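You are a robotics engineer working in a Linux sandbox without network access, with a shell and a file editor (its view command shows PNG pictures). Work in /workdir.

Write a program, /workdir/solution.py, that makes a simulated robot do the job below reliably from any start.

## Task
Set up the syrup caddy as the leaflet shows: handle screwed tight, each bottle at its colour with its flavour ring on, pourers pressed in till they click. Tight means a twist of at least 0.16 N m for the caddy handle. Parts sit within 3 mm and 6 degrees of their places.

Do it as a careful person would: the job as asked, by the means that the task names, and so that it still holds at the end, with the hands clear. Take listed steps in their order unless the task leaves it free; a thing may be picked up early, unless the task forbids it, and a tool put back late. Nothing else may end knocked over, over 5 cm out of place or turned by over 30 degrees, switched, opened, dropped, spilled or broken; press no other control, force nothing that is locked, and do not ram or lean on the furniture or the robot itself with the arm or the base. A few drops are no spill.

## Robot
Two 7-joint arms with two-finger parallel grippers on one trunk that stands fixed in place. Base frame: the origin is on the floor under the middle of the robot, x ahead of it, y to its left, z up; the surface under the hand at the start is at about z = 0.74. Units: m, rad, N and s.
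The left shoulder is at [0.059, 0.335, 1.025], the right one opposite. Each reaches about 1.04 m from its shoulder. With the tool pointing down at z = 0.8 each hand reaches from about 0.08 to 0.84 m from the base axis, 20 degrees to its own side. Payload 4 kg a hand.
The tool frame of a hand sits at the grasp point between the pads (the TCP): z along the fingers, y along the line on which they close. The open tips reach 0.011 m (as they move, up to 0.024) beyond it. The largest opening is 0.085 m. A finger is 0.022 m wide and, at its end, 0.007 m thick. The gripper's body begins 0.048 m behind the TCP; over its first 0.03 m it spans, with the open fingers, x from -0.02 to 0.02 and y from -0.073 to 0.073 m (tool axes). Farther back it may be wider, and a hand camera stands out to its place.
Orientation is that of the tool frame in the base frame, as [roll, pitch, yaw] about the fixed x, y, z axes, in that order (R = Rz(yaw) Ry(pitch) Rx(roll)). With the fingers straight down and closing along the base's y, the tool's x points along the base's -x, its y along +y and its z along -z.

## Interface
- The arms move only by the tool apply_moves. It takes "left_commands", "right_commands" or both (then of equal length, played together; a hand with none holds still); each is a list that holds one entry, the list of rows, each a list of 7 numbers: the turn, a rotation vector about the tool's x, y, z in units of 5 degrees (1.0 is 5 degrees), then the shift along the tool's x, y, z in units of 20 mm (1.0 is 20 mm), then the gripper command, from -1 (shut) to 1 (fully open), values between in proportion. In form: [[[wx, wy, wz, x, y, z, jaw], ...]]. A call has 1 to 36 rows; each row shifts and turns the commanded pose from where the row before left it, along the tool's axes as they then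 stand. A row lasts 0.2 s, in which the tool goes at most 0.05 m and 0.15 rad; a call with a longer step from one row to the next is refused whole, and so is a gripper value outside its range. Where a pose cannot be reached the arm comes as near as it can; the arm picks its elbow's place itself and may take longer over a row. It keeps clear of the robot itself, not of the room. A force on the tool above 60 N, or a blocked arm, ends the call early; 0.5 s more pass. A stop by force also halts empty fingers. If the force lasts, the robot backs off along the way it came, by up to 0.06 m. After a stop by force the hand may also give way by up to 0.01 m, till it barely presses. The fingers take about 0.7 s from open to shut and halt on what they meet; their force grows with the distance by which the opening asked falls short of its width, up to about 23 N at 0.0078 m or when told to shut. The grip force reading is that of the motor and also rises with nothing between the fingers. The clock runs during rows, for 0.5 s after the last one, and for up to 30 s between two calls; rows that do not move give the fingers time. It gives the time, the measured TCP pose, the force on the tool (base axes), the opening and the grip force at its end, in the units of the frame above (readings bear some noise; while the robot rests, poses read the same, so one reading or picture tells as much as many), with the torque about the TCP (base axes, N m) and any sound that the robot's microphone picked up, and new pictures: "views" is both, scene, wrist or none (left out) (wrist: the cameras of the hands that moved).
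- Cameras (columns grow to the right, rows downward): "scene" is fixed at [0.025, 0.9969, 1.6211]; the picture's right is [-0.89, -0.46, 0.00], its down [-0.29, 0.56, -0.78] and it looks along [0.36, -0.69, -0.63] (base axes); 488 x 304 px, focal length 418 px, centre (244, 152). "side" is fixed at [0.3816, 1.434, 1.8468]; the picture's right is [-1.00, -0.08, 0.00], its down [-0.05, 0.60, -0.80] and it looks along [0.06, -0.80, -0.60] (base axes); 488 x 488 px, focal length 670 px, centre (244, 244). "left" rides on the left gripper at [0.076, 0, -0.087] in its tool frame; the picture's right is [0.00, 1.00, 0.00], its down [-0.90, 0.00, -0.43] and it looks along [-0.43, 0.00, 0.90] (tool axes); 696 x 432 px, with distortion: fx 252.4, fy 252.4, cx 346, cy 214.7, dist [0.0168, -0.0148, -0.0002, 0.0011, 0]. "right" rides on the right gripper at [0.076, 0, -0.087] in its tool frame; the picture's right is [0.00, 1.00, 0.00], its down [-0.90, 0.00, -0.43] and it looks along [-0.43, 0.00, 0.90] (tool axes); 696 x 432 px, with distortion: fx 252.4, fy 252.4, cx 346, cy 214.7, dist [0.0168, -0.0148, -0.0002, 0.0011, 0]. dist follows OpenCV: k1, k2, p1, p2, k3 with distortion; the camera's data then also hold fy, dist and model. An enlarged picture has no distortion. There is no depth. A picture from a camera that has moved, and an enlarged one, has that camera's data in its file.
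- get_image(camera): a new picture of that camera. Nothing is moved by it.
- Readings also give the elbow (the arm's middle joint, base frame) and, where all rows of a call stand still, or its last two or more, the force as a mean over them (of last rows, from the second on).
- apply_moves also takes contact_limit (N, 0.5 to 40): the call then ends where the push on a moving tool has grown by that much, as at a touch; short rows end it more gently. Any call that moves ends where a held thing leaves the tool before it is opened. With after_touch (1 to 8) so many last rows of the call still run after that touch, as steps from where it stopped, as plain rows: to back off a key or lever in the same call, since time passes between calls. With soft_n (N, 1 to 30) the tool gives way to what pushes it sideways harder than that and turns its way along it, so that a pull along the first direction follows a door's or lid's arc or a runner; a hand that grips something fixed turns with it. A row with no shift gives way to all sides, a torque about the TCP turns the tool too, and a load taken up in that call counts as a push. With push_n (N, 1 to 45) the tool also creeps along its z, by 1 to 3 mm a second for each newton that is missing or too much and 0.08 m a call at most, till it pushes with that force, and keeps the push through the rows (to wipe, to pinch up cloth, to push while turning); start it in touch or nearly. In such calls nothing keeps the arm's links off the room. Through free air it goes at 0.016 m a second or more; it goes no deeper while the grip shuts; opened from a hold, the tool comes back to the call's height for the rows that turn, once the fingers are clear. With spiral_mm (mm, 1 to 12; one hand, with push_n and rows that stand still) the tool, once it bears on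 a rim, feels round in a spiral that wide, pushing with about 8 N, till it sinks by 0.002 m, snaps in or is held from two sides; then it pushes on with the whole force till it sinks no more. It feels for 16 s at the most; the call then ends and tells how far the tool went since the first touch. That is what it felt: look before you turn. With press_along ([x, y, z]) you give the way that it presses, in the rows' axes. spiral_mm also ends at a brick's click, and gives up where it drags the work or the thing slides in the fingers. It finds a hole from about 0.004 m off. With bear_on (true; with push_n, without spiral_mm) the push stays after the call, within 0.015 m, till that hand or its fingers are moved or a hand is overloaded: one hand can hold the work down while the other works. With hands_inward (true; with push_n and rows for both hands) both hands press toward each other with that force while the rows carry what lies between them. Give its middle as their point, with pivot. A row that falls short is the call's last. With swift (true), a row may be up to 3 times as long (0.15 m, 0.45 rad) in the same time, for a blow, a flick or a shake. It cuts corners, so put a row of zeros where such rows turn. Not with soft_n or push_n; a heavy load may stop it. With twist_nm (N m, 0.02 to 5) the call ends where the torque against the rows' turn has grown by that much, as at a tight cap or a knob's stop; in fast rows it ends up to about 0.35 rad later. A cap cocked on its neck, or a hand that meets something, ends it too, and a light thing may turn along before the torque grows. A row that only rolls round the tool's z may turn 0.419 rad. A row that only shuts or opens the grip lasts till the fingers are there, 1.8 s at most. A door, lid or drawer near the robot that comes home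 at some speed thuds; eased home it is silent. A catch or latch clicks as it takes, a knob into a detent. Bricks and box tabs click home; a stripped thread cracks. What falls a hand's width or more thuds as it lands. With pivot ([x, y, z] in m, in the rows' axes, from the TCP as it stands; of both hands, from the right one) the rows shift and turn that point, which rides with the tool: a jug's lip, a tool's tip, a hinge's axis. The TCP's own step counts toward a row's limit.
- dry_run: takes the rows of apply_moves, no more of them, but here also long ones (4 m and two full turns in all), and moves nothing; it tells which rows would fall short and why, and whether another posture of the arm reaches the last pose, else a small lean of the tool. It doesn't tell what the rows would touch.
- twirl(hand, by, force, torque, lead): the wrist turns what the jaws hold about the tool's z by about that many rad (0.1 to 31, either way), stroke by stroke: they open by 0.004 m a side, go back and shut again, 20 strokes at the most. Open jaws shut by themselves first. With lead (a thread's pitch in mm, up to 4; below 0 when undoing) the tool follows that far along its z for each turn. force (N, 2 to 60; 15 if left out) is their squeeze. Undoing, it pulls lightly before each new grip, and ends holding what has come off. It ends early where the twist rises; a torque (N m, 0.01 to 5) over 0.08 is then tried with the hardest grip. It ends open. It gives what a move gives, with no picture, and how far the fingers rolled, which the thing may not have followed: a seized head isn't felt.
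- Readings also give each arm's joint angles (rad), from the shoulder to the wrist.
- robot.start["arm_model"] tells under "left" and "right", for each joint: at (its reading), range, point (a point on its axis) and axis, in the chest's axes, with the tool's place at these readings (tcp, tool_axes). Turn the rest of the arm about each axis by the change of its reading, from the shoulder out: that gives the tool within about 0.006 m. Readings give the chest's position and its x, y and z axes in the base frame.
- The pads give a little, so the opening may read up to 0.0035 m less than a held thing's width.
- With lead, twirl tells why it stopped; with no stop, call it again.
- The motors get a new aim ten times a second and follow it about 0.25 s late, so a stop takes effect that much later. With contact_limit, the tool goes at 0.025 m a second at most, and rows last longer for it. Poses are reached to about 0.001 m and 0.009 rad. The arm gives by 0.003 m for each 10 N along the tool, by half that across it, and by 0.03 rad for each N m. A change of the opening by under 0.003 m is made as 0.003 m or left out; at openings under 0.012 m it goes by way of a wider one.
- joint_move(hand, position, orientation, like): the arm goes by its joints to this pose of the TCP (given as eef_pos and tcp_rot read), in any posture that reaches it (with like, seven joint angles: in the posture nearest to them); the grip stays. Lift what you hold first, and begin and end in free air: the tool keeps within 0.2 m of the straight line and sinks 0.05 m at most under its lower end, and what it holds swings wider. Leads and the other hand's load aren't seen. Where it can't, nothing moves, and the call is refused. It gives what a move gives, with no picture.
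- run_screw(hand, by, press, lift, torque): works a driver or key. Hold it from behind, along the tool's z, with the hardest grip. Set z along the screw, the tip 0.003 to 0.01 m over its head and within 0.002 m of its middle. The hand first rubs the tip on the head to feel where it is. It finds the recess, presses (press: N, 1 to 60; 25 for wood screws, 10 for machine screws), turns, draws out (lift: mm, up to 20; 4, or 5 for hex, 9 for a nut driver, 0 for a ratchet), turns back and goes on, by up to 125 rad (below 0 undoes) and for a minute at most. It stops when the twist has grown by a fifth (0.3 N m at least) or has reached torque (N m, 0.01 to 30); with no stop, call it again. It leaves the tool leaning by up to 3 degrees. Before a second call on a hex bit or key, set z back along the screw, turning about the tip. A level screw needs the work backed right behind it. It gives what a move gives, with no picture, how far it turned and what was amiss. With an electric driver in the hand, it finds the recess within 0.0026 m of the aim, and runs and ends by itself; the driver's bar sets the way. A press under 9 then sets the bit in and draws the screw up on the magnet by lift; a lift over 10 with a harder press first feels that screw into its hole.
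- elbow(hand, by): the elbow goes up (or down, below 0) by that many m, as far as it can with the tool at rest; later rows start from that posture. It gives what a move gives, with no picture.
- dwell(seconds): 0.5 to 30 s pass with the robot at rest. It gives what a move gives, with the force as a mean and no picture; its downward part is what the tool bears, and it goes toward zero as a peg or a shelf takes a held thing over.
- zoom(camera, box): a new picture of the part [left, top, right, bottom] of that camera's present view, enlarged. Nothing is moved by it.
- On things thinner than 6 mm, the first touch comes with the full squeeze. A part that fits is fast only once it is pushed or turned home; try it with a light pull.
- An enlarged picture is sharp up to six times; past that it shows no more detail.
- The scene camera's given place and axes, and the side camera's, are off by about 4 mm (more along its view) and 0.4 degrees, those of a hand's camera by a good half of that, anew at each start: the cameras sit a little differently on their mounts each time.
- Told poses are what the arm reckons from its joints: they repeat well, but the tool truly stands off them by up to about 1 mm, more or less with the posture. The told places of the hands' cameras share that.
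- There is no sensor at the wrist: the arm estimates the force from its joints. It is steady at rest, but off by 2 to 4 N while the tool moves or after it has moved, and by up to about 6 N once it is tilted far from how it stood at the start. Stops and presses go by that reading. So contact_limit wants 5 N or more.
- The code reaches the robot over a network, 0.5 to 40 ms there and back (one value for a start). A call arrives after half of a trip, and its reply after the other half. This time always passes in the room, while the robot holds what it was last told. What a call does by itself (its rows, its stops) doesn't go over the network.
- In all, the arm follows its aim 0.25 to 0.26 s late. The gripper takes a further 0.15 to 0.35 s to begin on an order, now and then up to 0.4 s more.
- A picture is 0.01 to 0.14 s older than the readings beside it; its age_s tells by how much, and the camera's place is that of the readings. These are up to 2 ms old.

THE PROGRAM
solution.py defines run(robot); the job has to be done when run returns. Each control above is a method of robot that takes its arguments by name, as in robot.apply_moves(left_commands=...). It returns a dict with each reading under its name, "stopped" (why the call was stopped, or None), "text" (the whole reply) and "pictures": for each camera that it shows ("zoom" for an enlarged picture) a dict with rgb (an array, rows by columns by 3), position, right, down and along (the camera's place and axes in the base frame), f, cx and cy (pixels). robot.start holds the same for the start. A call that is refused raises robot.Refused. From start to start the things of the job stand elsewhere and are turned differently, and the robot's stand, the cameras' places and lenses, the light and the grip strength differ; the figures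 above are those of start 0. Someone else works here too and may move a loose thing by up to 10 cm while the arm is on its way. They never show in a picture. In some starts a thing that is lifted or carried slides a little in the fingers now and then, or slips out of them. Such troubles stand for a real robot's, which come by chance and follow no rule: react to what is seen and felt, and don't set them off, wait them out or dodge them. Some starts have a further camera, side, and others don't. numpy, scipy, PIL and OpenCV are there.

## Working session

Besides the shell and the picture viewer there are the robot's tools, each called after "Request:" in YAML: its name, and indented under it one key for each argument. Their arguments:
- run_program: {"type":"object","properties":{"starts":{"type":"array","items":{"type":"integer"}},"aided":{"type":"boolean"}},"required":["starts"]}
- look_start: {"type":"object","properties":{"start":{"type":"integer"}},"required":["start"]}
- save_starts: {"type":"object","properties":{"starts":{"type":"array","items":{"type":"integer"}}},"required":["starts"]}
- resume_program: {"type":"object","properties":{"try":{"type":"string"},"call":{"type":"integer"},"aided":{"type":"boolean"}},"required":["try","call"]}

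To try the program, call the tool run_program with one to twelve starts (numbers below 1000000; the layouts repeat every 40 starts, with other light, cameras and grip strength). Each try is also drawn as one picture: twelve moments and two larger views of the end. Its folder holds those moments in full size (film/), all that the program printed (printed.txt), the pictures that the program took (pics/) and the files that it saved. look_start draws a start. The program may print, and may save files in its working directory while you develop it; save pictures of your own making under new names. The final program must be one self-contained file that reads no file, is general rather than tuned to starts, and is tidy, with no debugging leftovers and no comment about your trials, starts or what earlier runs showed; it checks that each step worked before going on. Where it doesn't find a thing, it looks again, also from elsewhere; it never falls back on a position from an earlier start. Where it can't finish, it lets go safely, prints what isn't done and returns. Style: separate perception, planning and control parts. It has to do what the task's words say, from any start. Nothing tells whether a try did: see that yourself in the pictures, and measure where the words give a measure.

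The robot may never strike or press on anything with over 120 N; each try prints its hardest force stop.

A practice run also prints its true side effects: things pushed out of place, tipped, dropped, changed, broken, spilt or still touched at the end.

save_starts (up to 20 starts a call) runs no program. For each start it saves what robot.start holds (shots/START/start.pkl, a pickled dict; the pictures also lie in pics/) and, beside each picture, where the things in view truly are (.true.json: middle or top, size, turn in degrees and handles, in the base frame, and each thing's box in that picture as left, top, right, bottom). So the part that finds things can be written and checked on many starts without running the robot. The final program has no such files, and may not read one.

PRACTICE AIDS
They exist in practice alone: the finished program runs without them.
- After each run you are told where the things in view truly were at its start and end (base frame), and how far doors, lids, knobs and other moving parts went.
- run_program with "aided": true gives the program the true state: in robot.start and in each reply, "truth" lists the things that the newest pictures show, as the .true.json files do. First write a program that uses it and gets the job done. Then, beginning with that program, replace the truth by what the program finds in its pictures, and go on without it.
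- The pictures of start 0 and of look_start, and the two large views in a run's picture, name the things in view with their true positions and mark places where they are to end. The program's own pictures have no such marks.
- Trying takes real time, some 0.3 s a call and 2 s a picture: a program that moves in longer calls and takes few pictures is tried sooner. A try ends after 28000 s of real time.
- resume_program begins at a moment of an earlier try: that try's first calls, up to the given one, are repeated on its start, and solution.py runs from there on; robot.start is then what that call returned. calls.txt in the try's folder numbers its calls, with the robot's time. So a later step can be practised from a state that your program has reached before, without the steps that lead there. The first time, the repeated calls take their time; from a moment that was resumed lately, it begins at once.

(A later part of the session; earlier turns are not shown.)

```bash
cd /workdir; wc -l src/*.py; cat dev/build.sh; cat src/21_find.py
```

```text
   104 src/00_head.py
   180 src/10_shapes.py
   138 src/11_things.py
   266 src/20_view.py
   229 src/21_find.py
    96 src/22_scene.py
    81 src/30_arm.py
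   178 src/31_space.py
   276 src/32_plan.py
   223 src/40_hand.py
   146 src/41_scout.py
   232 src/42_handler.py
   221 src/50_job.py
  2370 total
#!/bin/sh
cd /workdir
if [ "$1" = final ]; then cat src/*.py > solution.py; else cat src/*.py dev/trace.py $1 > solution.py; fi
python3 -m pyflakes solution.py 2>/dev/null; python3 -m py_compile solution.py && wc -l solution.py


PART_KINDS = ("handle", "bottle", "ring", "pourer")
FREE = (0.01, 0.01, 0.01, 0.3, 0.3, 0.3)
RESTING = (0.01, 0.01, 0.003, 0.15, 0.15, 0.3)
FLAT = (0.02, 0.02, 0.0005, 0.002, 0.002, 0.1)
UNTURNED = (0.003, 0.003, 0.001, 0.0001, 0.0001, 0.0001)
PINCH = 0.013 * Z
UPRIGHT = rad(5)
SWINGS = np.r_[-48:-12:4, -12:12:2, 12:49:4]


def camera_mount(view, tool):
    """How the camera truly sits relative to its told place, from a view of the open pads."""
    edges = np.r_[PAD_EDGES, np.multiply(PAD_EDGES, (1, -1, 1))] @ tool[:3, :3].T
    starts, ends, dark_sides = (edges[:, i, None] for i in range(3))
    points = tool[:3, 3] + starts + np.linspace(0, 1, 12)[:, None] * (ends - starts)
    along, darker = (unit(view.project(points + 1e-4 * unit(way)) - view.project(points)).reshape(-1, 2)
                     for way in (ends - starts, dark_sides))
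    normals, best = unit(darker - along * (darker * along).sum(1, keepdims=True)), np.zeros(3)
    for reach, step, width in ((0.012, 0.001, 4), (0.0016, 0.0004, 2), (0.0005, 0.0001, 1)):
        offsets = best + lattice(reach, step, spread(reach, step))
        pixels = view.project(points.reshape(-1, 3) + offsets[:, None])
        light, dark = (view.sample("black", width / 2, pixels + k * width * normals)[..., :3].mean(-1) for k in (-1, 1))
        best = offsets[np.tanh(1.25 * np.log((light + 0.05) / (dark + 0.05))).mean(1).argmax()]
    return frame(-best @ view.pose[:3, :3])


def judged(model, pose, views, around=None):
    """A thing with its match; a part, which must rest on something, loses by floating or sinking in."""
    match = agreement(model, pose, facing(views, model, pose), around)
    if model.kind in PART_KINDS:
        clearance = around.distances(place(pose, np.r_[model.skin, [model.middle]])).min()
        match *= 1 - 0.3 * ramp(clearance, 0.003, 0.01) - 0.5 * ramp(-clearance, 0.004, 0.012)
    return Thing(model, pose, match)


def promising(model, guesses, views, offsets, width, around=None):
    """Each guessed pose at its best offset, with a rough match."""
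    for pose in guesses:
        matches = scan(model, pose, views, width, offsets, around, stride=3)
        yield Thing(model, shifted(pose, offsets[matches.argmax()]), matches.max())


def best_of(things):
    return max(things, key=lambda thing: thing.match)


def find_fixture(model, views, centre, reach, step, heading=0.0):
    """A large thing that stands on the table within reach of a centre, turned about to a heading."""
    guesses = [frame((*centre[:2], TABLE_Z), about(Z, heading + yaw)) for yaw in rad(np.arange(-24, 25, 6))]
    rough = best_of(promising(model, guesses, views, lattice(reach, step), 0.7 * step))
    return judged(model, refine(model, rough.pose, views, np.geomspace(step, 0.002, 4), FLAT), views)


def hot_spots(views, tone, size, points, count):
    """The points, well apart, at which the views agree that they show a small patch of the tone."""
    values = np.full((len(views), len(points)), np.nan)
    for row, view in zip(values, views):
        inside = np.flatnonzero(view.sees_past_hand(points))
        if len(inside):
            pixels = np.resize(view.project(points[inside]), (len(inside) // 1000 + 1, 1000, 2))
            blur = size * view.scale(points[inside].mean(0))
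            tones = view.sample(tone, blur, pixels)[..., 3] - view.sample(tone, 4 * blur, pixels)[..., 3]
            row[inside] = np.sqrt(np.maximum(tones.ravel()[:len(inside)], 0))
    score = (np.nansum(values, 0) / (np.isfinite(values).sum(0) + 1)) ** 2
    spots = []
    while len(spots) < count and score.max() > 0.05:
        spots.append(points[score.argmax()])
        score[np.linalg.norm(points[:, :2] - spots[-1][:2], axis=1) < 3.8 * size] = 0
    return spots


def resting_poses(model, spot):
    """The ways in which a part whose middle is near a spot may have come to rest; upright ones first."""
    tilts = {"ring": {0: 1, 25: 6, 90: 4}, "pourer": {0: 1, 68: 8, 90: 12, 112: 12},
             "bottle": {0: 1, 90: 12}, "handle": {0: 1, 86: 24}}[model.kind]
    for tilt, count in tilts.items():
        for k in range(count):
            axes = about(Z, 2 * np.pi * k / count) @ about(Y, rad(tilt))
            poses = [model.resting(spot, axes, level) for level in [TABLE_Z] + [TABLE_Z + BOARD_TOP] * (tilt == 0)]
            high = spot[2] > place(poses[-1], model.middle)[2] + 0.025
            yield from [poses[0], frame(spot - axes @ model.middle, axes)] if high else poses


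def find_at(model, views, spot, around, reach=0.016):
    """The best pose for a part whose coloured middle is near a spot."""
    views = [view for view in views if view.sees_past_hand(spot[None])[0]]
    views = sorted(views, key=lambda v: -v.scale(spot) * (0.4 + v.sees(spot, 0.03 * v.scale(spot))))[:4]
    if not views:
        return Thing(model, frame(spot))
    width = 0.003 if model.kind == "pourer" else 0.004
    rough = list(promising(model, resting_poses(model, spot), views[:3], lattice(reach, width), width))
    rough = [best_of(rough[:2])] + sorted(rough[2:], key=lambda thing: -thing.match)[:2]

    def settled(pose):
        pose = refine(model, pose, views, np.geomspace(1.2 * width, 0.001, 3), RESTING, around)
        return judged(model, pose, views, around)

    best = best_of(settled(thing.pose) for thing in rough)
    if model.kind in ("bottle", "ring"):
        best = best_of([best, settled(best.pose @ frame(2 * model.middle, about(X, np.pi)))])
    return best


def find_parts(model, views, points, around, wanted=1):
    """The best matches for a kind of part among the points, best first."""
    size = 0.006 if model.kind == "pourer" else 0.009
    found = [find_at(model, views, spot, around) for spot in hot_spots(views, model.tone, size, points, wanted + 4)]
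    distinct = []
    for thing in sorted(found, key=lambda t: -t.match):
        if all(np.linalg.norm(thing.middle - other.middle) > 0.022 for other in distinct):
            distinct.append(thing)
    return distinct


def spout_turn(pose, views, around):
    """By how much an upright pourer is turned: in each view, the way in which its spout bends off its body."""
    bodies = [refine(POURER_BODY, pose, [view], (0.0015, 0.0008, 0.0005), UNTURNED, around) for view in views]

    def edge_share(angle):
        totals = np.array([0.0, 4.0])
        for view, body in zip(views, bodies):
            probes = Probes(SPOUT_END, spun(body, angle), view)
            totals += probes.tally(spun(body, angle), 0.001)[:2] if len(probes.points) else 0.0
        return totals[0] / totals[1]

    angles, lifts = rad(np.arange(0, 360, 8)), np.outer(np.linspace(-0.001, 0.0005, 11), Z)
    shares = np.array([edge_share(angle) for angle in angles])
    angles = angles[(np.roll(shares, 1) + shares + np.roll(shares, -1)).argmax()] + rad(np.arange(-14, 15))
    matches = np.array([sum(scan(SPOUT_END, spun(body, angle), [view], 0.0002, lifts)
                            for view, body in zip(views, bodies)) for angle in angles])
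    return np.average(angles, weights=np.maximum(matches - matches.max() + 0.04, 0).sum(1))


def with_spout(body, views, around):
    """A pourer's full pose, from that of its round body."""
    if tilt_of(body.pose) < UPRIGHT:
        pose = frame(body.middle - POURER.middle)
        return Thing(POURER, spun(pose, spout_turn(pose, views, around)), body.match)
    turns = [spun(body.pose, angle) for angle in rad(np.arange(0, 360, 12))]
    pose = max(turns, key=lambda pose: scan(POURER, pose, views, 0.0012, around=around)[0])
    return judged(POURER, refine(POURER, pose, views, (0.002, 0.001, 0.0007), FREE, around), views, around)


def followed(thing, views, around):
    """A thing fitted anew near the pose that it is believed to have."""
    views = facing(views, thing.model, thing.pose)
    if not views:
        return Thing(thing.model, thing.pose)
    offsets = lattice(0.006, 0.002)
    matches = scan(thing.model, thing.pose, views, 0.002, offsets, around, stride=2)
    start = shifted(thing.pose, offsets[(matches - 4 * np.linalg.norm(offsets, axis=1)).argmax()])
    if thing.model.kind not in PART_KINDS:
        spreads = FLAT
    else:
        swivel = 0.005 + 0.15 * np.sin(tilt_of(thing.pose))
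        spreads = RESTING if len(views) > 1 else (0.005, 0.005, 0.0003, 0.01, 0.01, swivel)
    pose = refine(thing.model, start, views, (0.002, 0.001, 0.0006), spreads, around, thing.pose)
    return judged(thing.model, pose, views, around)


def refound(thing, views, around):
    """A part fitted anew near its believed place, however it has come to rest there."""
    return best_of([followed(thing, views, around), find_at(thing.model, views, thing.middle, around, 0.024)])


def levelled(thing, level, views, around):
    """A part that stands nearly straight at about a level, or seems sunk in the table, made to rest exactly."""
    model, axes = thing.model, thing.pose[:3, :3]
    lowest = place(thing.pose, model.skin)[:, 2].min()
    if abs(axes[2, 2]) > np.cos(UPRIGHT) and abs(level - lowest) < 0.007:
        pose = model.resting(thing.middle, swing_to(axes[:, 2], np.sign(axes[2, 2]) * Z) @ axes, level)
    elif lowest < TABLE_Z:
        pose = model.resting(thing.middle, axes, TABLE_Z)
    else:
        return thing
    return Thing(model, refine(model, pose, views, (0.003, 0.0015, 0.0007), FLAT, around), thing.match)


def fit_held(model, in_hand, tool, view, around):
    """Where a held part lies in the tool's frame, and its match, which is 0 if other things hide it.

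    The fingers need not meet in the hand's very middle.  The part is taken to have slid down,
    crept in or swung between them only where that fits clearly better.
    """
    shown, whole = (Probes(model, tool @ in_hand, view, hiding).weight.sum() for hiding in (around, None))
    if shown < 0.5 * whole:
        return in_hand, 0.0
    down = tool[:3, :3] @ (-tool[2, :3] * (1, 0, 1))
    slides = np.r_[np.outer(np.linspace(0, 0.02, 21), down), np.outer(np.linspace(0.001, 0.01, 10), -tool[:3, 2])]

    def fitted(pose, slide, swing):
        own = np.diag([0.0008, 0.0005, 0.0008, 0.005, swing, 0.005]) ** 2
        own[3:, 3:] += 0.03**2 * np.outer(in_hand[:3, 2], in_hand[:3, 2])
        lever = np.kron(np.eye(2), tool[:3, :3])
        lever[:3, 3:] = np.cross(np.eye(3), place(pose, model.middle) - place(tool, PINCH)).T @ tool[:3, :3]
        spreads = lever @ own @ lever.T
        spreads[:3, :3] += slide**2 * np.outer(down, down)
        pose = refine(model, pose, [view], (0.002, 0.001, 0.0005), spreads, around)
        match = agreement(model, pose, [view], around)
        return (match + scan(model, pose, [view], 0.0007, around=around)[0]) / 2, Thing(model, pose, match)

    def slipped(angle):
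        pose = tool @ frame(PINCH + aside * Y, about(Y, angle)) @ frame(-PINCH) @ in_hand
        doubts = 3 * np.linalg.norm(slides, axis=1) + 0.1 * abs(angle)
        merits = scan(model, pose, [view], 0.001, slides, around) - doubts
        return merits.max(), doubts[merits.argmax()], shifted(pose, slides[merits.argmax()])

    fits = {aside: fitted(tool @ shifted(in_hand, aside * Y), 0.001, 0.012) for aside in (0.0, -0.002, 0.002)}
    aside = max(fits, key=lambda aside: fits[aside][0] - 15 * abs(aside))
    to_beat, best = fits[aside][0] + 0.03, fits[aside][1]
    for _, doubt, pose in sorted(map(slipped, rad(SWINGS)), key=lambda slip: -slip[0])[:3]:
        merit, other = fitted(pose, 0.002, 0.04)
        if merit - doubt > to_beat:
            to_beat, best = merit - doubt, other
    return inverse(tool) @ best.pose, best.match


def label_order(caddy, views):
    """The flavours of the caddy's cups, read from the labels in front of them."""
    shares = np.zeros((4, 4))
    for cup, y in enumerate(CUP_PLACES):
        points = place(caddy.pose, lattice((0.004, 0.018), 0.004) + (-0.0375, y, 0.0187))
        for view in views:
            if view.sees_past_hand(points).all():
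                shares[cup] += [view.sample(f, 1, view.project(points))[..., 3].mean() for f in FLAVOURS]
    order = max(itertools.permutations(range(4)), key=lambda order: np.sqrt(shares[range(4), order]).sum())
    return [FLAVOURS[i] for i in order]
```

```bash
cd /workdir; cat src/00_head.py src/10_shapes.py src/11_things.py
```

```text
"""Set up the syrup caddy: handle, bottles, flavour rings, pourers."""
import contextlib
import copy
import functools
import itertools
import re
from dataclasses import dataclass

import cv2
import numpy as np
from scipy.sparse.csgraph import dijkstra
from scipy.spatial.transform import Rotation


# ======================================================================================
# Geometry
# ======================================================================================

X, Y, Z = np.eye(3)
DOWN = np.diag([-1.0, 1.0, -1.0])
TABLE_Z = 0.74
rad = np.radians


def unit(v):
    v = np.asarray(v, float)
    return v / np.maximum(np.linalg.norm(v, axis=-1, keepdims=True), 1e-12)


def turn(vector):
    """Rotation matrices for rotation vectors of any leading shape."""
    vector = np.asarray(vector, float)
    return Rotation.from_rotvec(vector.reshape(-1, 3)).as_matrix().reshape(vector.shape + (3,))


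def turn_vector(matrix):
    return Rotation.from_matrix(matrix.reshape(-1, 3, 3)).as_rotvec().reshape(matrix.shape[:-1])


def about(axis, angle):
    return turn(np.asarray(angle, float)[..., None] * axis)


def frame(position=(0.0, 0.0, 0.0), axes=np.eye(3)):
    """Homogeneous transforms from positions and rotation matrices."""
    position = np.asarray(position, float)
    out = np.zeros(np.broadcast_shapes(position.shape[:-1], axes.shape[:-2]) + (4, 4))
    out[..., :3, :3], out[..., :3, 3], out[..., 3, 3] = axes, position, 1.0
    return out


def inverse(pose):
    axes = np.swapaxes(pose[..., :3, :3], -1, -2)
    return frame(-(axes @ pose[..., :3, 3:])[..., 0], axes)


def place(pose, points):
    """Points given in a frame, in that frame's parent."""
    points = np.asarray(points, float)
    if points.ndim == 1:
        return pose[..., :3, :3] @ points + pose[..., :3, 3]
    return points @ np.swapaxes(pose[..., :3, :3], -1, -2) + pose[..., None, :3, 3]


def shifted(pose, offset):
    return frame(pose[..., :3, 3] + offset, pose[..., :3, :3])


def spun(pose, angle):
    """A pose turned about its own z."""
    return pose @ frame(axes=about(Z, angle))


def swing_to(start, end):
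    """The shortest rotation that takes one direction to another."""
    axis = np.cross(start, end)
    return turn(unit(axis) * np.arctan2(np.linalg.norm(axis), np.dot(start, end)))


def wrapped(angle):
    return (angle + np.pi) % (2 * np.pi) - np.pi


def tilt_of(pose):
    return np.arccos(np.clip(pose[..., 2, 2], -1.0, 1.0))


def ramp(value, zero, one):
    return np.clip((value - zero) / (one - zero), 0, 1)


def heading_of(vector):
    return np.arctan2(vector[..., 1], vector[..., 0])


def lattice(reach, step, heights=(0.0,)):
    xs, ys = (np.arange(-int(r / step + 0.5), int(r / step + 0.5) + 1) * step for r in np.broadcast_to(reach, 2))
    return np.array(list(itertools.product(xs, ys, heights)))


def gap(a, b):
    """Distance and angle between two poses."""
    angle = np.linalg.norm(turn_vector(a[:3, :3].T @ b[:3, :3]))
    return np.linalg.norm(a[:3, 3] - b[:3, 3]), angle


class Solid:
    """A union of boxes and of (hollow) cones, each with a paint.

    A size is (half x, half y, half z, unused) for a box and (bottom radius, top radius,
    half height, bore radius) for a cone.  A style says which outlines a block shows: "full",
    "upper" (all but the outer lower rim), "foot" (sides and that rim), "top" (sides and outer
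    upper rim), "sides" (no rims), "line" (one bright thin circle) or "none".
    """

    def __init__(self, frames, sizes, cones, paints, styles):
        self.frames, self.sizes = np.asarray(frames, float), np.asarray(sizes, float)
        self.cones, self.paints, self.styles = np.asarray(cones), np.asarray(paints), np.asarray(styles)
        self.fields = self.frames, self.sizes, self.cones, self.paints, self.styles
        self.centres = self.frames[:, :3, 3]
        self.bounds = np.linalg.norm(self.sizes[:, :3], axis=1)

    @staticmethod
    def union(solids):
        return Solid(*(np.concatenate(column) for column in zip(*(s.fields for s in solids))))

    def at(self, pose):
        return Solid(pose @ self.frames, *self.fields[1:])

    def only(self, chosen):
        return Solid(*(column[chosen] for column in self.fields))

    def _local(self, points):
        return (points - self.centres[:, None]) @ self.frames[:, :3, :3]

    def _distances(self, x, y, z):
        a, b, half, bore = self.sizes.T[:, :, None]
        cones, radius = self.cones[:, None], np.sqrt(x * x + y * y)
        wall = (a + b) / 2 + (b - a) / 2 * np.clip(z / half, -1, 1)
        u = np.where(cones, radius - wall, np.abs(x) - a)
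        v = np.where(cones, bore - radius, np.abs(y) - b)
        w = np.abs(z) - half
        outside = np.sqrt(np.maximum(u, 0) ** 2 + np.maximum(v, 0) ** 2 + np.maximum(w, 0) ** 2)
        return outside + np.minimum(np.maximum(np.maximum(u, v), w), 0)

    def distances(self, points):
        """Signed distances, blocks by points."""
        return self._distances(*np.moveaxis(self._local(points), -1, 0))

    def least_gaps(self, balls, cap):
        """For sets of balls (sets, balls, x y z radius): how near each set comes, up to a cap."""
        half = np.where(self.cones[:, None], self.sizes[:, :2].max(1, keepdims=True), self.sizes[:, :2])
        extents = (np.abs(self.frames[:, :3, :3]) @ np.c_[half, self.sizes[:, 2]][..., None])[..., 0]
        low, high = (self.centres - extents).min(0), (self.centres + extents).max(0)
        near = True
        for axis in range(3):
            near = near & (np.abs(balls[..., axis] - (low + high)[axis] / 2) - balls[..., 3]
                           < (high - low)[axis] / 2 + cap)
        gaps = np.full(balls.shape[:2], cap)
        if near.any():
            gaps[near] = self.distances(balls[near][:, :3]).min(0) - balls[near][:, 3]
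        return np.minimum(gaps.min(1), cap)

    def first_hits(self, eye, rays):
        """For unit rays from an eye: how far they get, and the paint that they meet."""
        if not len(self.sizes):
            return np.full(len(rays), np.inf), np.full(len(rays), "")
        ox, oy, oz = np.moveaxis(self._local(eye[None]), -1, 0)
        dx, dy, dz = np.moveaxis(rays @ self.frames[:, :3, :3] + 1e-12, -1, 0)
        a, b, half, bore = self.sizes.T[:, :, None]
        slope, reach = (b - a) / (2 * half), []
        for radius, growth, origin, step, size in (((a + b) / 2 + slope * oz, slope * dz, ox, dx, a),
                                                   (bore, 0.0, oy, dy, b)):
            p = dx * dx + dy * dy - growth * growth + 1e-15
            q = ox * dx + oy * dy - radius * growth
            root = np.sqrt(np.maximum(q * q - p * (ox * ox + oy * oy - radius * radius), 0))
            reach += [np.where(self.cones[:, None], (s * root - q) / p, (s * size - origin) / step)
                      for s in (-1, 1)]
        reach = np.array(reach + [(s * half - oz) / dz for s in (-1, 1)])
        met = (self._distances(ox + reach * dx, oy + reach * dy, oz + reach * dz) < 1e-6) & (reach > 0)
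        reach = np.where(met, reach, np.inf).min(0)
        return reach.min(0), np.where(np.isfinite(reach.min(0)), self.paints[reach.argmin(0)], "")

    def surface(self, spacing):
        """Points on the outer faces."""
        found = []
        for pose, (a, b, half, _), is_cone in zip(self.frames, self.sizes, self.cones):
            if is_cone:
                angles = np.linspace(0, 2 * np.pi, max(6, int(7 * max(a, b) / spacing)), endpoint=False)
                z, angles = (g.ravel() for g in np.meshgrid(spread(half, spacing), angles))
                radius = (a + b) / 2 + (b - a) / 2 * z / half
                points = np.c_[radius * np.cos(angles), radius * np.sin(angles), z]
            else:
                points = np.array(list(itertools.product(*(spread(s, spacing) for s in (a, b, half)))))
                points = points[np.isclose(np.abs(points), (a, b, half)).any(1)]
            found.append(place(pose, points))
        return np.concatenate(found)


def spread(half, spacing):
    return np.linspace(-half, half, max(2, int(round(2 * half / spacing)) + 1))


def between(half, spacing):
    steps = spread(half, spacing)
    return (steps[1:] + steps[:-1]) / 2


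def box(xs, ys, zs, paint, style="full"):
    corners = np.array([xs, ys, zs], float)
    return Solid([frame(corners.mean(1))], [[*np.ptp(corners, axis=1) / 2, 0]], [False], [paint], [style])


def rod(start, end, radii, paint, style="full", bore=-1.0):
    line = np.subtract(end, start)
    pose = frame(np.add(start, end) / 2, swing_to(Z, unit(line)))
    sizes = [*np.broadcast_to(radii, 2), np.linalg.norm(line) / 2, bore]
    return Solid([pose], [sizes], [True], [paint], [style])


def cone(low, high, radii, paint, style="full", bore=-1.0, at=(0.0, 0.0)):
    return rod((*at, low), (*at, high), radii, paint, style, bore)


EDGE, LINE, FILL = range(3)


class Model:
    """The shape of a thing, the paint by which it is told, and samples of its looks."""

    def __init__(self, kind, blocks, tone, spacing, middle=0.0):
        self.kind, self.tone, self.solid = kind, tone, Solid.union(blocks)
        self.middle, self.skin = middle * Z, self.solid.surface(2 * spacing)
        self.hull = self.solid.only(np.isin(self.solid.paints, ("syrup",), invert=True)).surface(0.008)
        self.radius = np.linalg.norm(self.skin - self.middle, axis=1).max()
        marks, sides = [], []
        for index, (pose, size, is_cone, paint, style) in enumerate(zip(*self.solid.fields)):
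            sample = self._cone_marks if is_cone else self._box_marks
            marks += [(*place(pose, point), *pose[:3, :3] @ way, index, role)
                      for point, way, role in sample(size, style, spacing, paint == tone)]
            if is_cone and style not in ("line", "none"):
                sides += [(index, z, side) for side in (-1, 1) for z in between(size[2], spacing)]
        self.marks, self.sides = np.array(marks), np.array(sides).reshape(-1, 3)

    @staticmethod
    def _cone_marks(size, style, spacing, toned):
        a, b, half, bore = size
        rims = [(b, half), (bore, half), (bore, -half), (a, -half)]
        rims = {"full": rims, "upper": rims[:3], "foot": rims[3:], "top": rims[:1]}.get(style, [])
        circles = [(*rim, EDGE) for rim in rims] + [(a, 0.0, LINE)] * (style == "line")
        if toned and style in ("full", "upper", "sides"):
            circles += [((a + b) / 2, z, FILL) for z in between(half, 4 * spacing)]
            circles += [((r + max(bore, 0)) / 2, z, FILL) for r, z in ((a, -half), (b, half))]
        for radius, z, role in circles:
            step = spacing * (2 if role == FILL else 1)
            for angle in np.arange(0.1, 2 * np.pi, step / radius) if radius > 0 else ():
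                way = np.array([np.cos(angle), np.sin(angle), 0.0])
                yield radius * way + z * Z, np.cross(Z, way), role

    @staticmethod
    def _box_marks(size, style, spacing, _):
        for axis, u, v in itertools.product(range(3), (-1, 1), (-1, 1)):
            for along in between(size[axis], spacing) if style == "full" and size[axis] > spacing / 4 else ():
                point = np.roll([along, u * size[(axis + 1) % 3], v * size[(axis + 2) % 3]], axis)
                yield point, np.eye(3)[axis], EDGE

    def resting(self, spot, axes, level):
        """The pose with these axes that has the middle over a spot and the lowest point at a level."""
        above = -((self.skin - self.middle) @ axes[2]).min()
        return frame(np.r_[spot[:2], level + above] - axes @ self.middle, axes)

    def outline(self, eye):
        """Points, directions, blocks and roles of the samples for an eye, in the model's frame."""
        index, z, side = self.sides[:, 0].astype(int), self.sides[:, 1], self.sides[:, 2]
        poses, (a, b, half, _) = self.solid.frames[index], self.solid.sizes[index].T
        local, slope = place(inverse(poses), eye), (b - a) / (2 * half)
        cosine = ((a + b) / 2 + slope * local[:, 2]) / (np.hypot(local[:, 0], local[:, 1]) + 1e-9)
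        angle = heading_of(local) + side * np.arccos(np.clip(cosine, -1, 1))
        out = np.c_[np.cos(angle), np.sin(angle), 0 * angle]
        points = out * ((a + b) / 2 + slope * z)[:, None] + z[:, None] * Z
        points, ways = ((poses[:, :3, :3] @ v[..., None])[..., 0] for v in (points, out * slope[:, None] + Z))
        silhouettes = np.c_[points + poses[:, :3, 3], ways, index, np.full(len(index), EDGE)]
        rows = np.r_[self.marks, silhouettes[np.abs(cosine) < 1]]
        return rows[:, :3], rows[:, 3:6], rows[:, 6].astype(int), rows[:, 7].astype(int)


# ======================================================================================
# The things of the job (lengths in m; a part's frame is at its foot, z along its axis)
# ======================================================================================

FLAVOURS = ("grape", "mint", "lemon", "cherry")
CUP_PLACES = (0.096, 0.040, -0.040, -0.096)
CUP_FLOOR, CUP_RIM, STUD_TOP = 0.020, 0.044, 0.032
BOTTLE_TOP, RING_SEAT, STEM = 0.116, 0.0825, 0.017
COLLAR, COLLAR_GIVE = 0.0296, 0.008
BOARD_TOP, BOARD_HALVES = 0.011, (0.1, 0.105)
HOLDERS = [(0.055, y) for y in (-0.081, -0.027, 0.027, 0.081)]
SPOUT = np.array([(0.0, 0.0, 0.034), (-0.0004, 0.0, 0.052), (-0.0039, 0.0, 0.0625), (-0.009, 0.0, 0.0712)])


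def bottle_model(flavour):
    blocks = [cone(0.0, 0.0785, 0.022, "glass", "sides"),
              cone(0.0785, RING_SEAT, (0.022, 0.0135), "glass", "none"),
              cone(RING_SEAT, BOTTLE_TOP - 0.001, 0.0123, "glass", "sides", bore=0.0085),
              cone(BOTTLE_TOP - 0.001, BOTTLE_TOP, (0.0123, 0.0115), "glass", "top", bore=0.0085),
              cone(0.0028, 0.079, 0.0198, "syrup"),
              cone(0.066, 0.0775, 0.0218, "syrup", "none"),
              cone(0.0265, 0.0677, 0.0223, flavour, "sides"),
              cone(0.0282, 0.0292, 0.0224, flavour, "line"),
              cone(0.0650, 0.0660, 0.0224, flavour, "line")]
    return Model("bottle", blocks, flavour, 0.003, 0.0471)


def ring_model(flavour):
    """The bore widens at the underside."""
    blocks = [cone(0.0, 0.0048, 0.0205, flavour, "foot", 0.0195), cone(0.0048, 0.015, 0.0205, flavour, "upper", 0.013)]
    return Model("ring", blocks, flavour, 0.0025, 0.0075)


def spout_end():
    """The bent part of a pourer's spout; its mouth counts double in a fit."""
    mouth = rod(SPOUT[3] - 1e-5 * unit(SPOUT[3] - SPOUT[2]), SPOUT[3], 0.0026, "steel", "top")
    return [rod(SPOUT[1], SPOUT[2], (0.0036, 0.003), "steel", "sides"),
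            rod(SPOUT[2], SPOUT[3], (0.003, 0.0026), "steel", "sides"), mouth, mouth]


def pourer_model(with_end):
    body = [cone(0.0, 0.0014, (0.0063, 0.0077), "black"),
            cone(0.0014, STEM, 0.0077, "black", "sides"),
            cone(STEM, 0.0272, COLLAR / 2, "black"),
            cone(0.0272, 0.029, (COLLAR / 2, 0.0122), "black", "sides"),
            cone(0.029, 0.034, (0.012, 0.0042), "steel"),
            rod(SPOUT[0], SPOUT[1], (0.0042, 0.0036), "steel", "sides")]
    return Model("pourer", body + spout_end() * with_end, "black", 0.002, 0.022)


def handle_model():
    """The foot counts threefold in a fit: it is small, and it is what has to meet the stud."""
    foot = cone(0.0, 0.0105, 0.011, "steel")
    blocks = [cone(0.0105, 0.015, (0.011, 0.007), "steel", "sides"),
              cone(0.015, 0.126, 0.005, "steel", "sides"),
              cone(0.126, 0.132, (0.011, 0.0155), "brown", "sides"),
              cone(0.132, 0.153, 0.0155, "brown", "sides"),
              cone(0.153, 0.160, (0.0155, 0.011), "brown")]
    return Model("handle", [foot] * 3 + blocks, "brown", 0.003, 0.143)


def caddy_model():
    """Its frame is on the table under the stud; the labels lie toward -x."""
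    blocks = [box((-0.05, 0.036), (-0.126, 0.126), (0.0, 0.0185), "wood"),
              cone(0.0185, STUD_TOP, 0.003, "steel")]
    for y in CUP_PLACES:
        blocks += [cone(0.0185, CUP_RIM, 0.0256, "steel", "none", 0.0228, (0.0, y)),
                   cone(CUP_RIM, CUP_RIM + 0.0001, 0.0248, "steel", "line", 0.0245, (0.0, y)),
                   box((-0.045, -0.030), (y - 0.0237, y + 0.0237), (0.0185, 0.0187), "label")]
    return Model("caddy", blocks, "label", 0.005, 0.03)


def board_model(with_holders):
    fittings = [cone(BOARD_TOP, 0.029, 0.0125, "tan", bore=0.0085, at=at) for at in HOLDERS]
    fittings = fittings if with_holders else [cone(BOARD_TOP, 0.025, 0.0025, "steel", "none")]
    plank = box(*np.outer(BOARD_HALVES, (-1, 1)), (0.0, BOARD_TOP), "wood")
    return Model("board", [plank] + fittings, "wood", 0.008)


def leaflet_model():
    """Its frame is at the middle of its lower edge; it leans back on a prop."""
    sheet = box((0.0, 0.002), (-0.21, 0.21), (0.0, 0.297), "white").at(frame(axes=about(Y, rad(27))))
    return Model("leaflet", [sheet, box((0.02, 0.19), (-0.21, 0.21), (0.0, 0.03), "white", "none")], "white", 0.012)


BOTTLES = {flavour: bottle_model(flavour) for flavour in FLAVOURS}
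RINGS = {flavour: ring_model(flavour) for flavour in FLAVOURS}
POURER, POURER_BODY = pourer_model(True), pourer_model(False)
SPOUT_END = Model("spout", spout_end(), "black", 0.001, 0.06)
HANDLE, CADDY, LEAFLET = handle_model(), caddy_model(), leaflet_model()
BOTTLE_BOARD, POURER_BOARD = board_model(False), board_model(True)


@dataclass(eq=False)
class Thing:
    """A thing on the table, and how well its model matched the pictures (0 to 1)."""

    model: Model
    pose: np.ndarray
    match: float = 0.0

    @property
    def solid(self):
        return self.model.solid.at(self.pose)

    @property
    def middle(self):
        return place(self.pose, self.model.middle)


# Edges of one pad of the open hand in the tool frame: start, end, and the way to the darker side.
PAD_EDGES = [((0.011, 0.0439, -0.0253), (0.011, 0.0439, 0.007), -Y),
             ((0.011, 0.049, -0.0253), (0.011, 0.049, -0.001), Y),
             ((0.011, 0.0439, -0.0263), (0.011, 0.049, -0.0263), -Z),
             ((-0.011, 0.0425, -0.0253), (-0.011, 0.0425, 0.006), X),
             ((-0.006, 0.0425, 0.011), (0.006, 0.0425, 0.011), -Z)]


def tip_depth(opening):
    """How far the finger tips reach beyond the TCP."""
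    return np.sqrt(0.05715**2 - (opening / 2 - 0.0053) ** 2) - 0.03238


def gripper_blocks(opening):
    """Pads, finger backs, links and palm, in the tool frame."""
    half, tip = opening / 2, tip_depth(opening)
    blocks = [box((-0.02, 0.02), (-0.04, 0.04), (-0.08, -0.05), "hand", "none")]
    for side in (-1, 1):
        blocks += [box((-0.011, 0.011), side * np.array([half, half + 0.007]), (tip - 0.0375, tip), "black"),
                   box((-0.008, 0.008), side * np.array([half + 0.007, half + 0.0135]),
                       (tip - 0.04, tip - 0.005), "black", "none"),
                   box((-0.0195, 0.0195), side * np.array([half, half + 0.032]),
                       (tip - 0.056, tip - 0.038), "black", "none"),
                   box((-0.0195, 0.0195), side * np.array([half, 0.06 + 0.3 * half]),
                       (-0.11, tip - 0.056), "hand", "none")]
    return blocks
```

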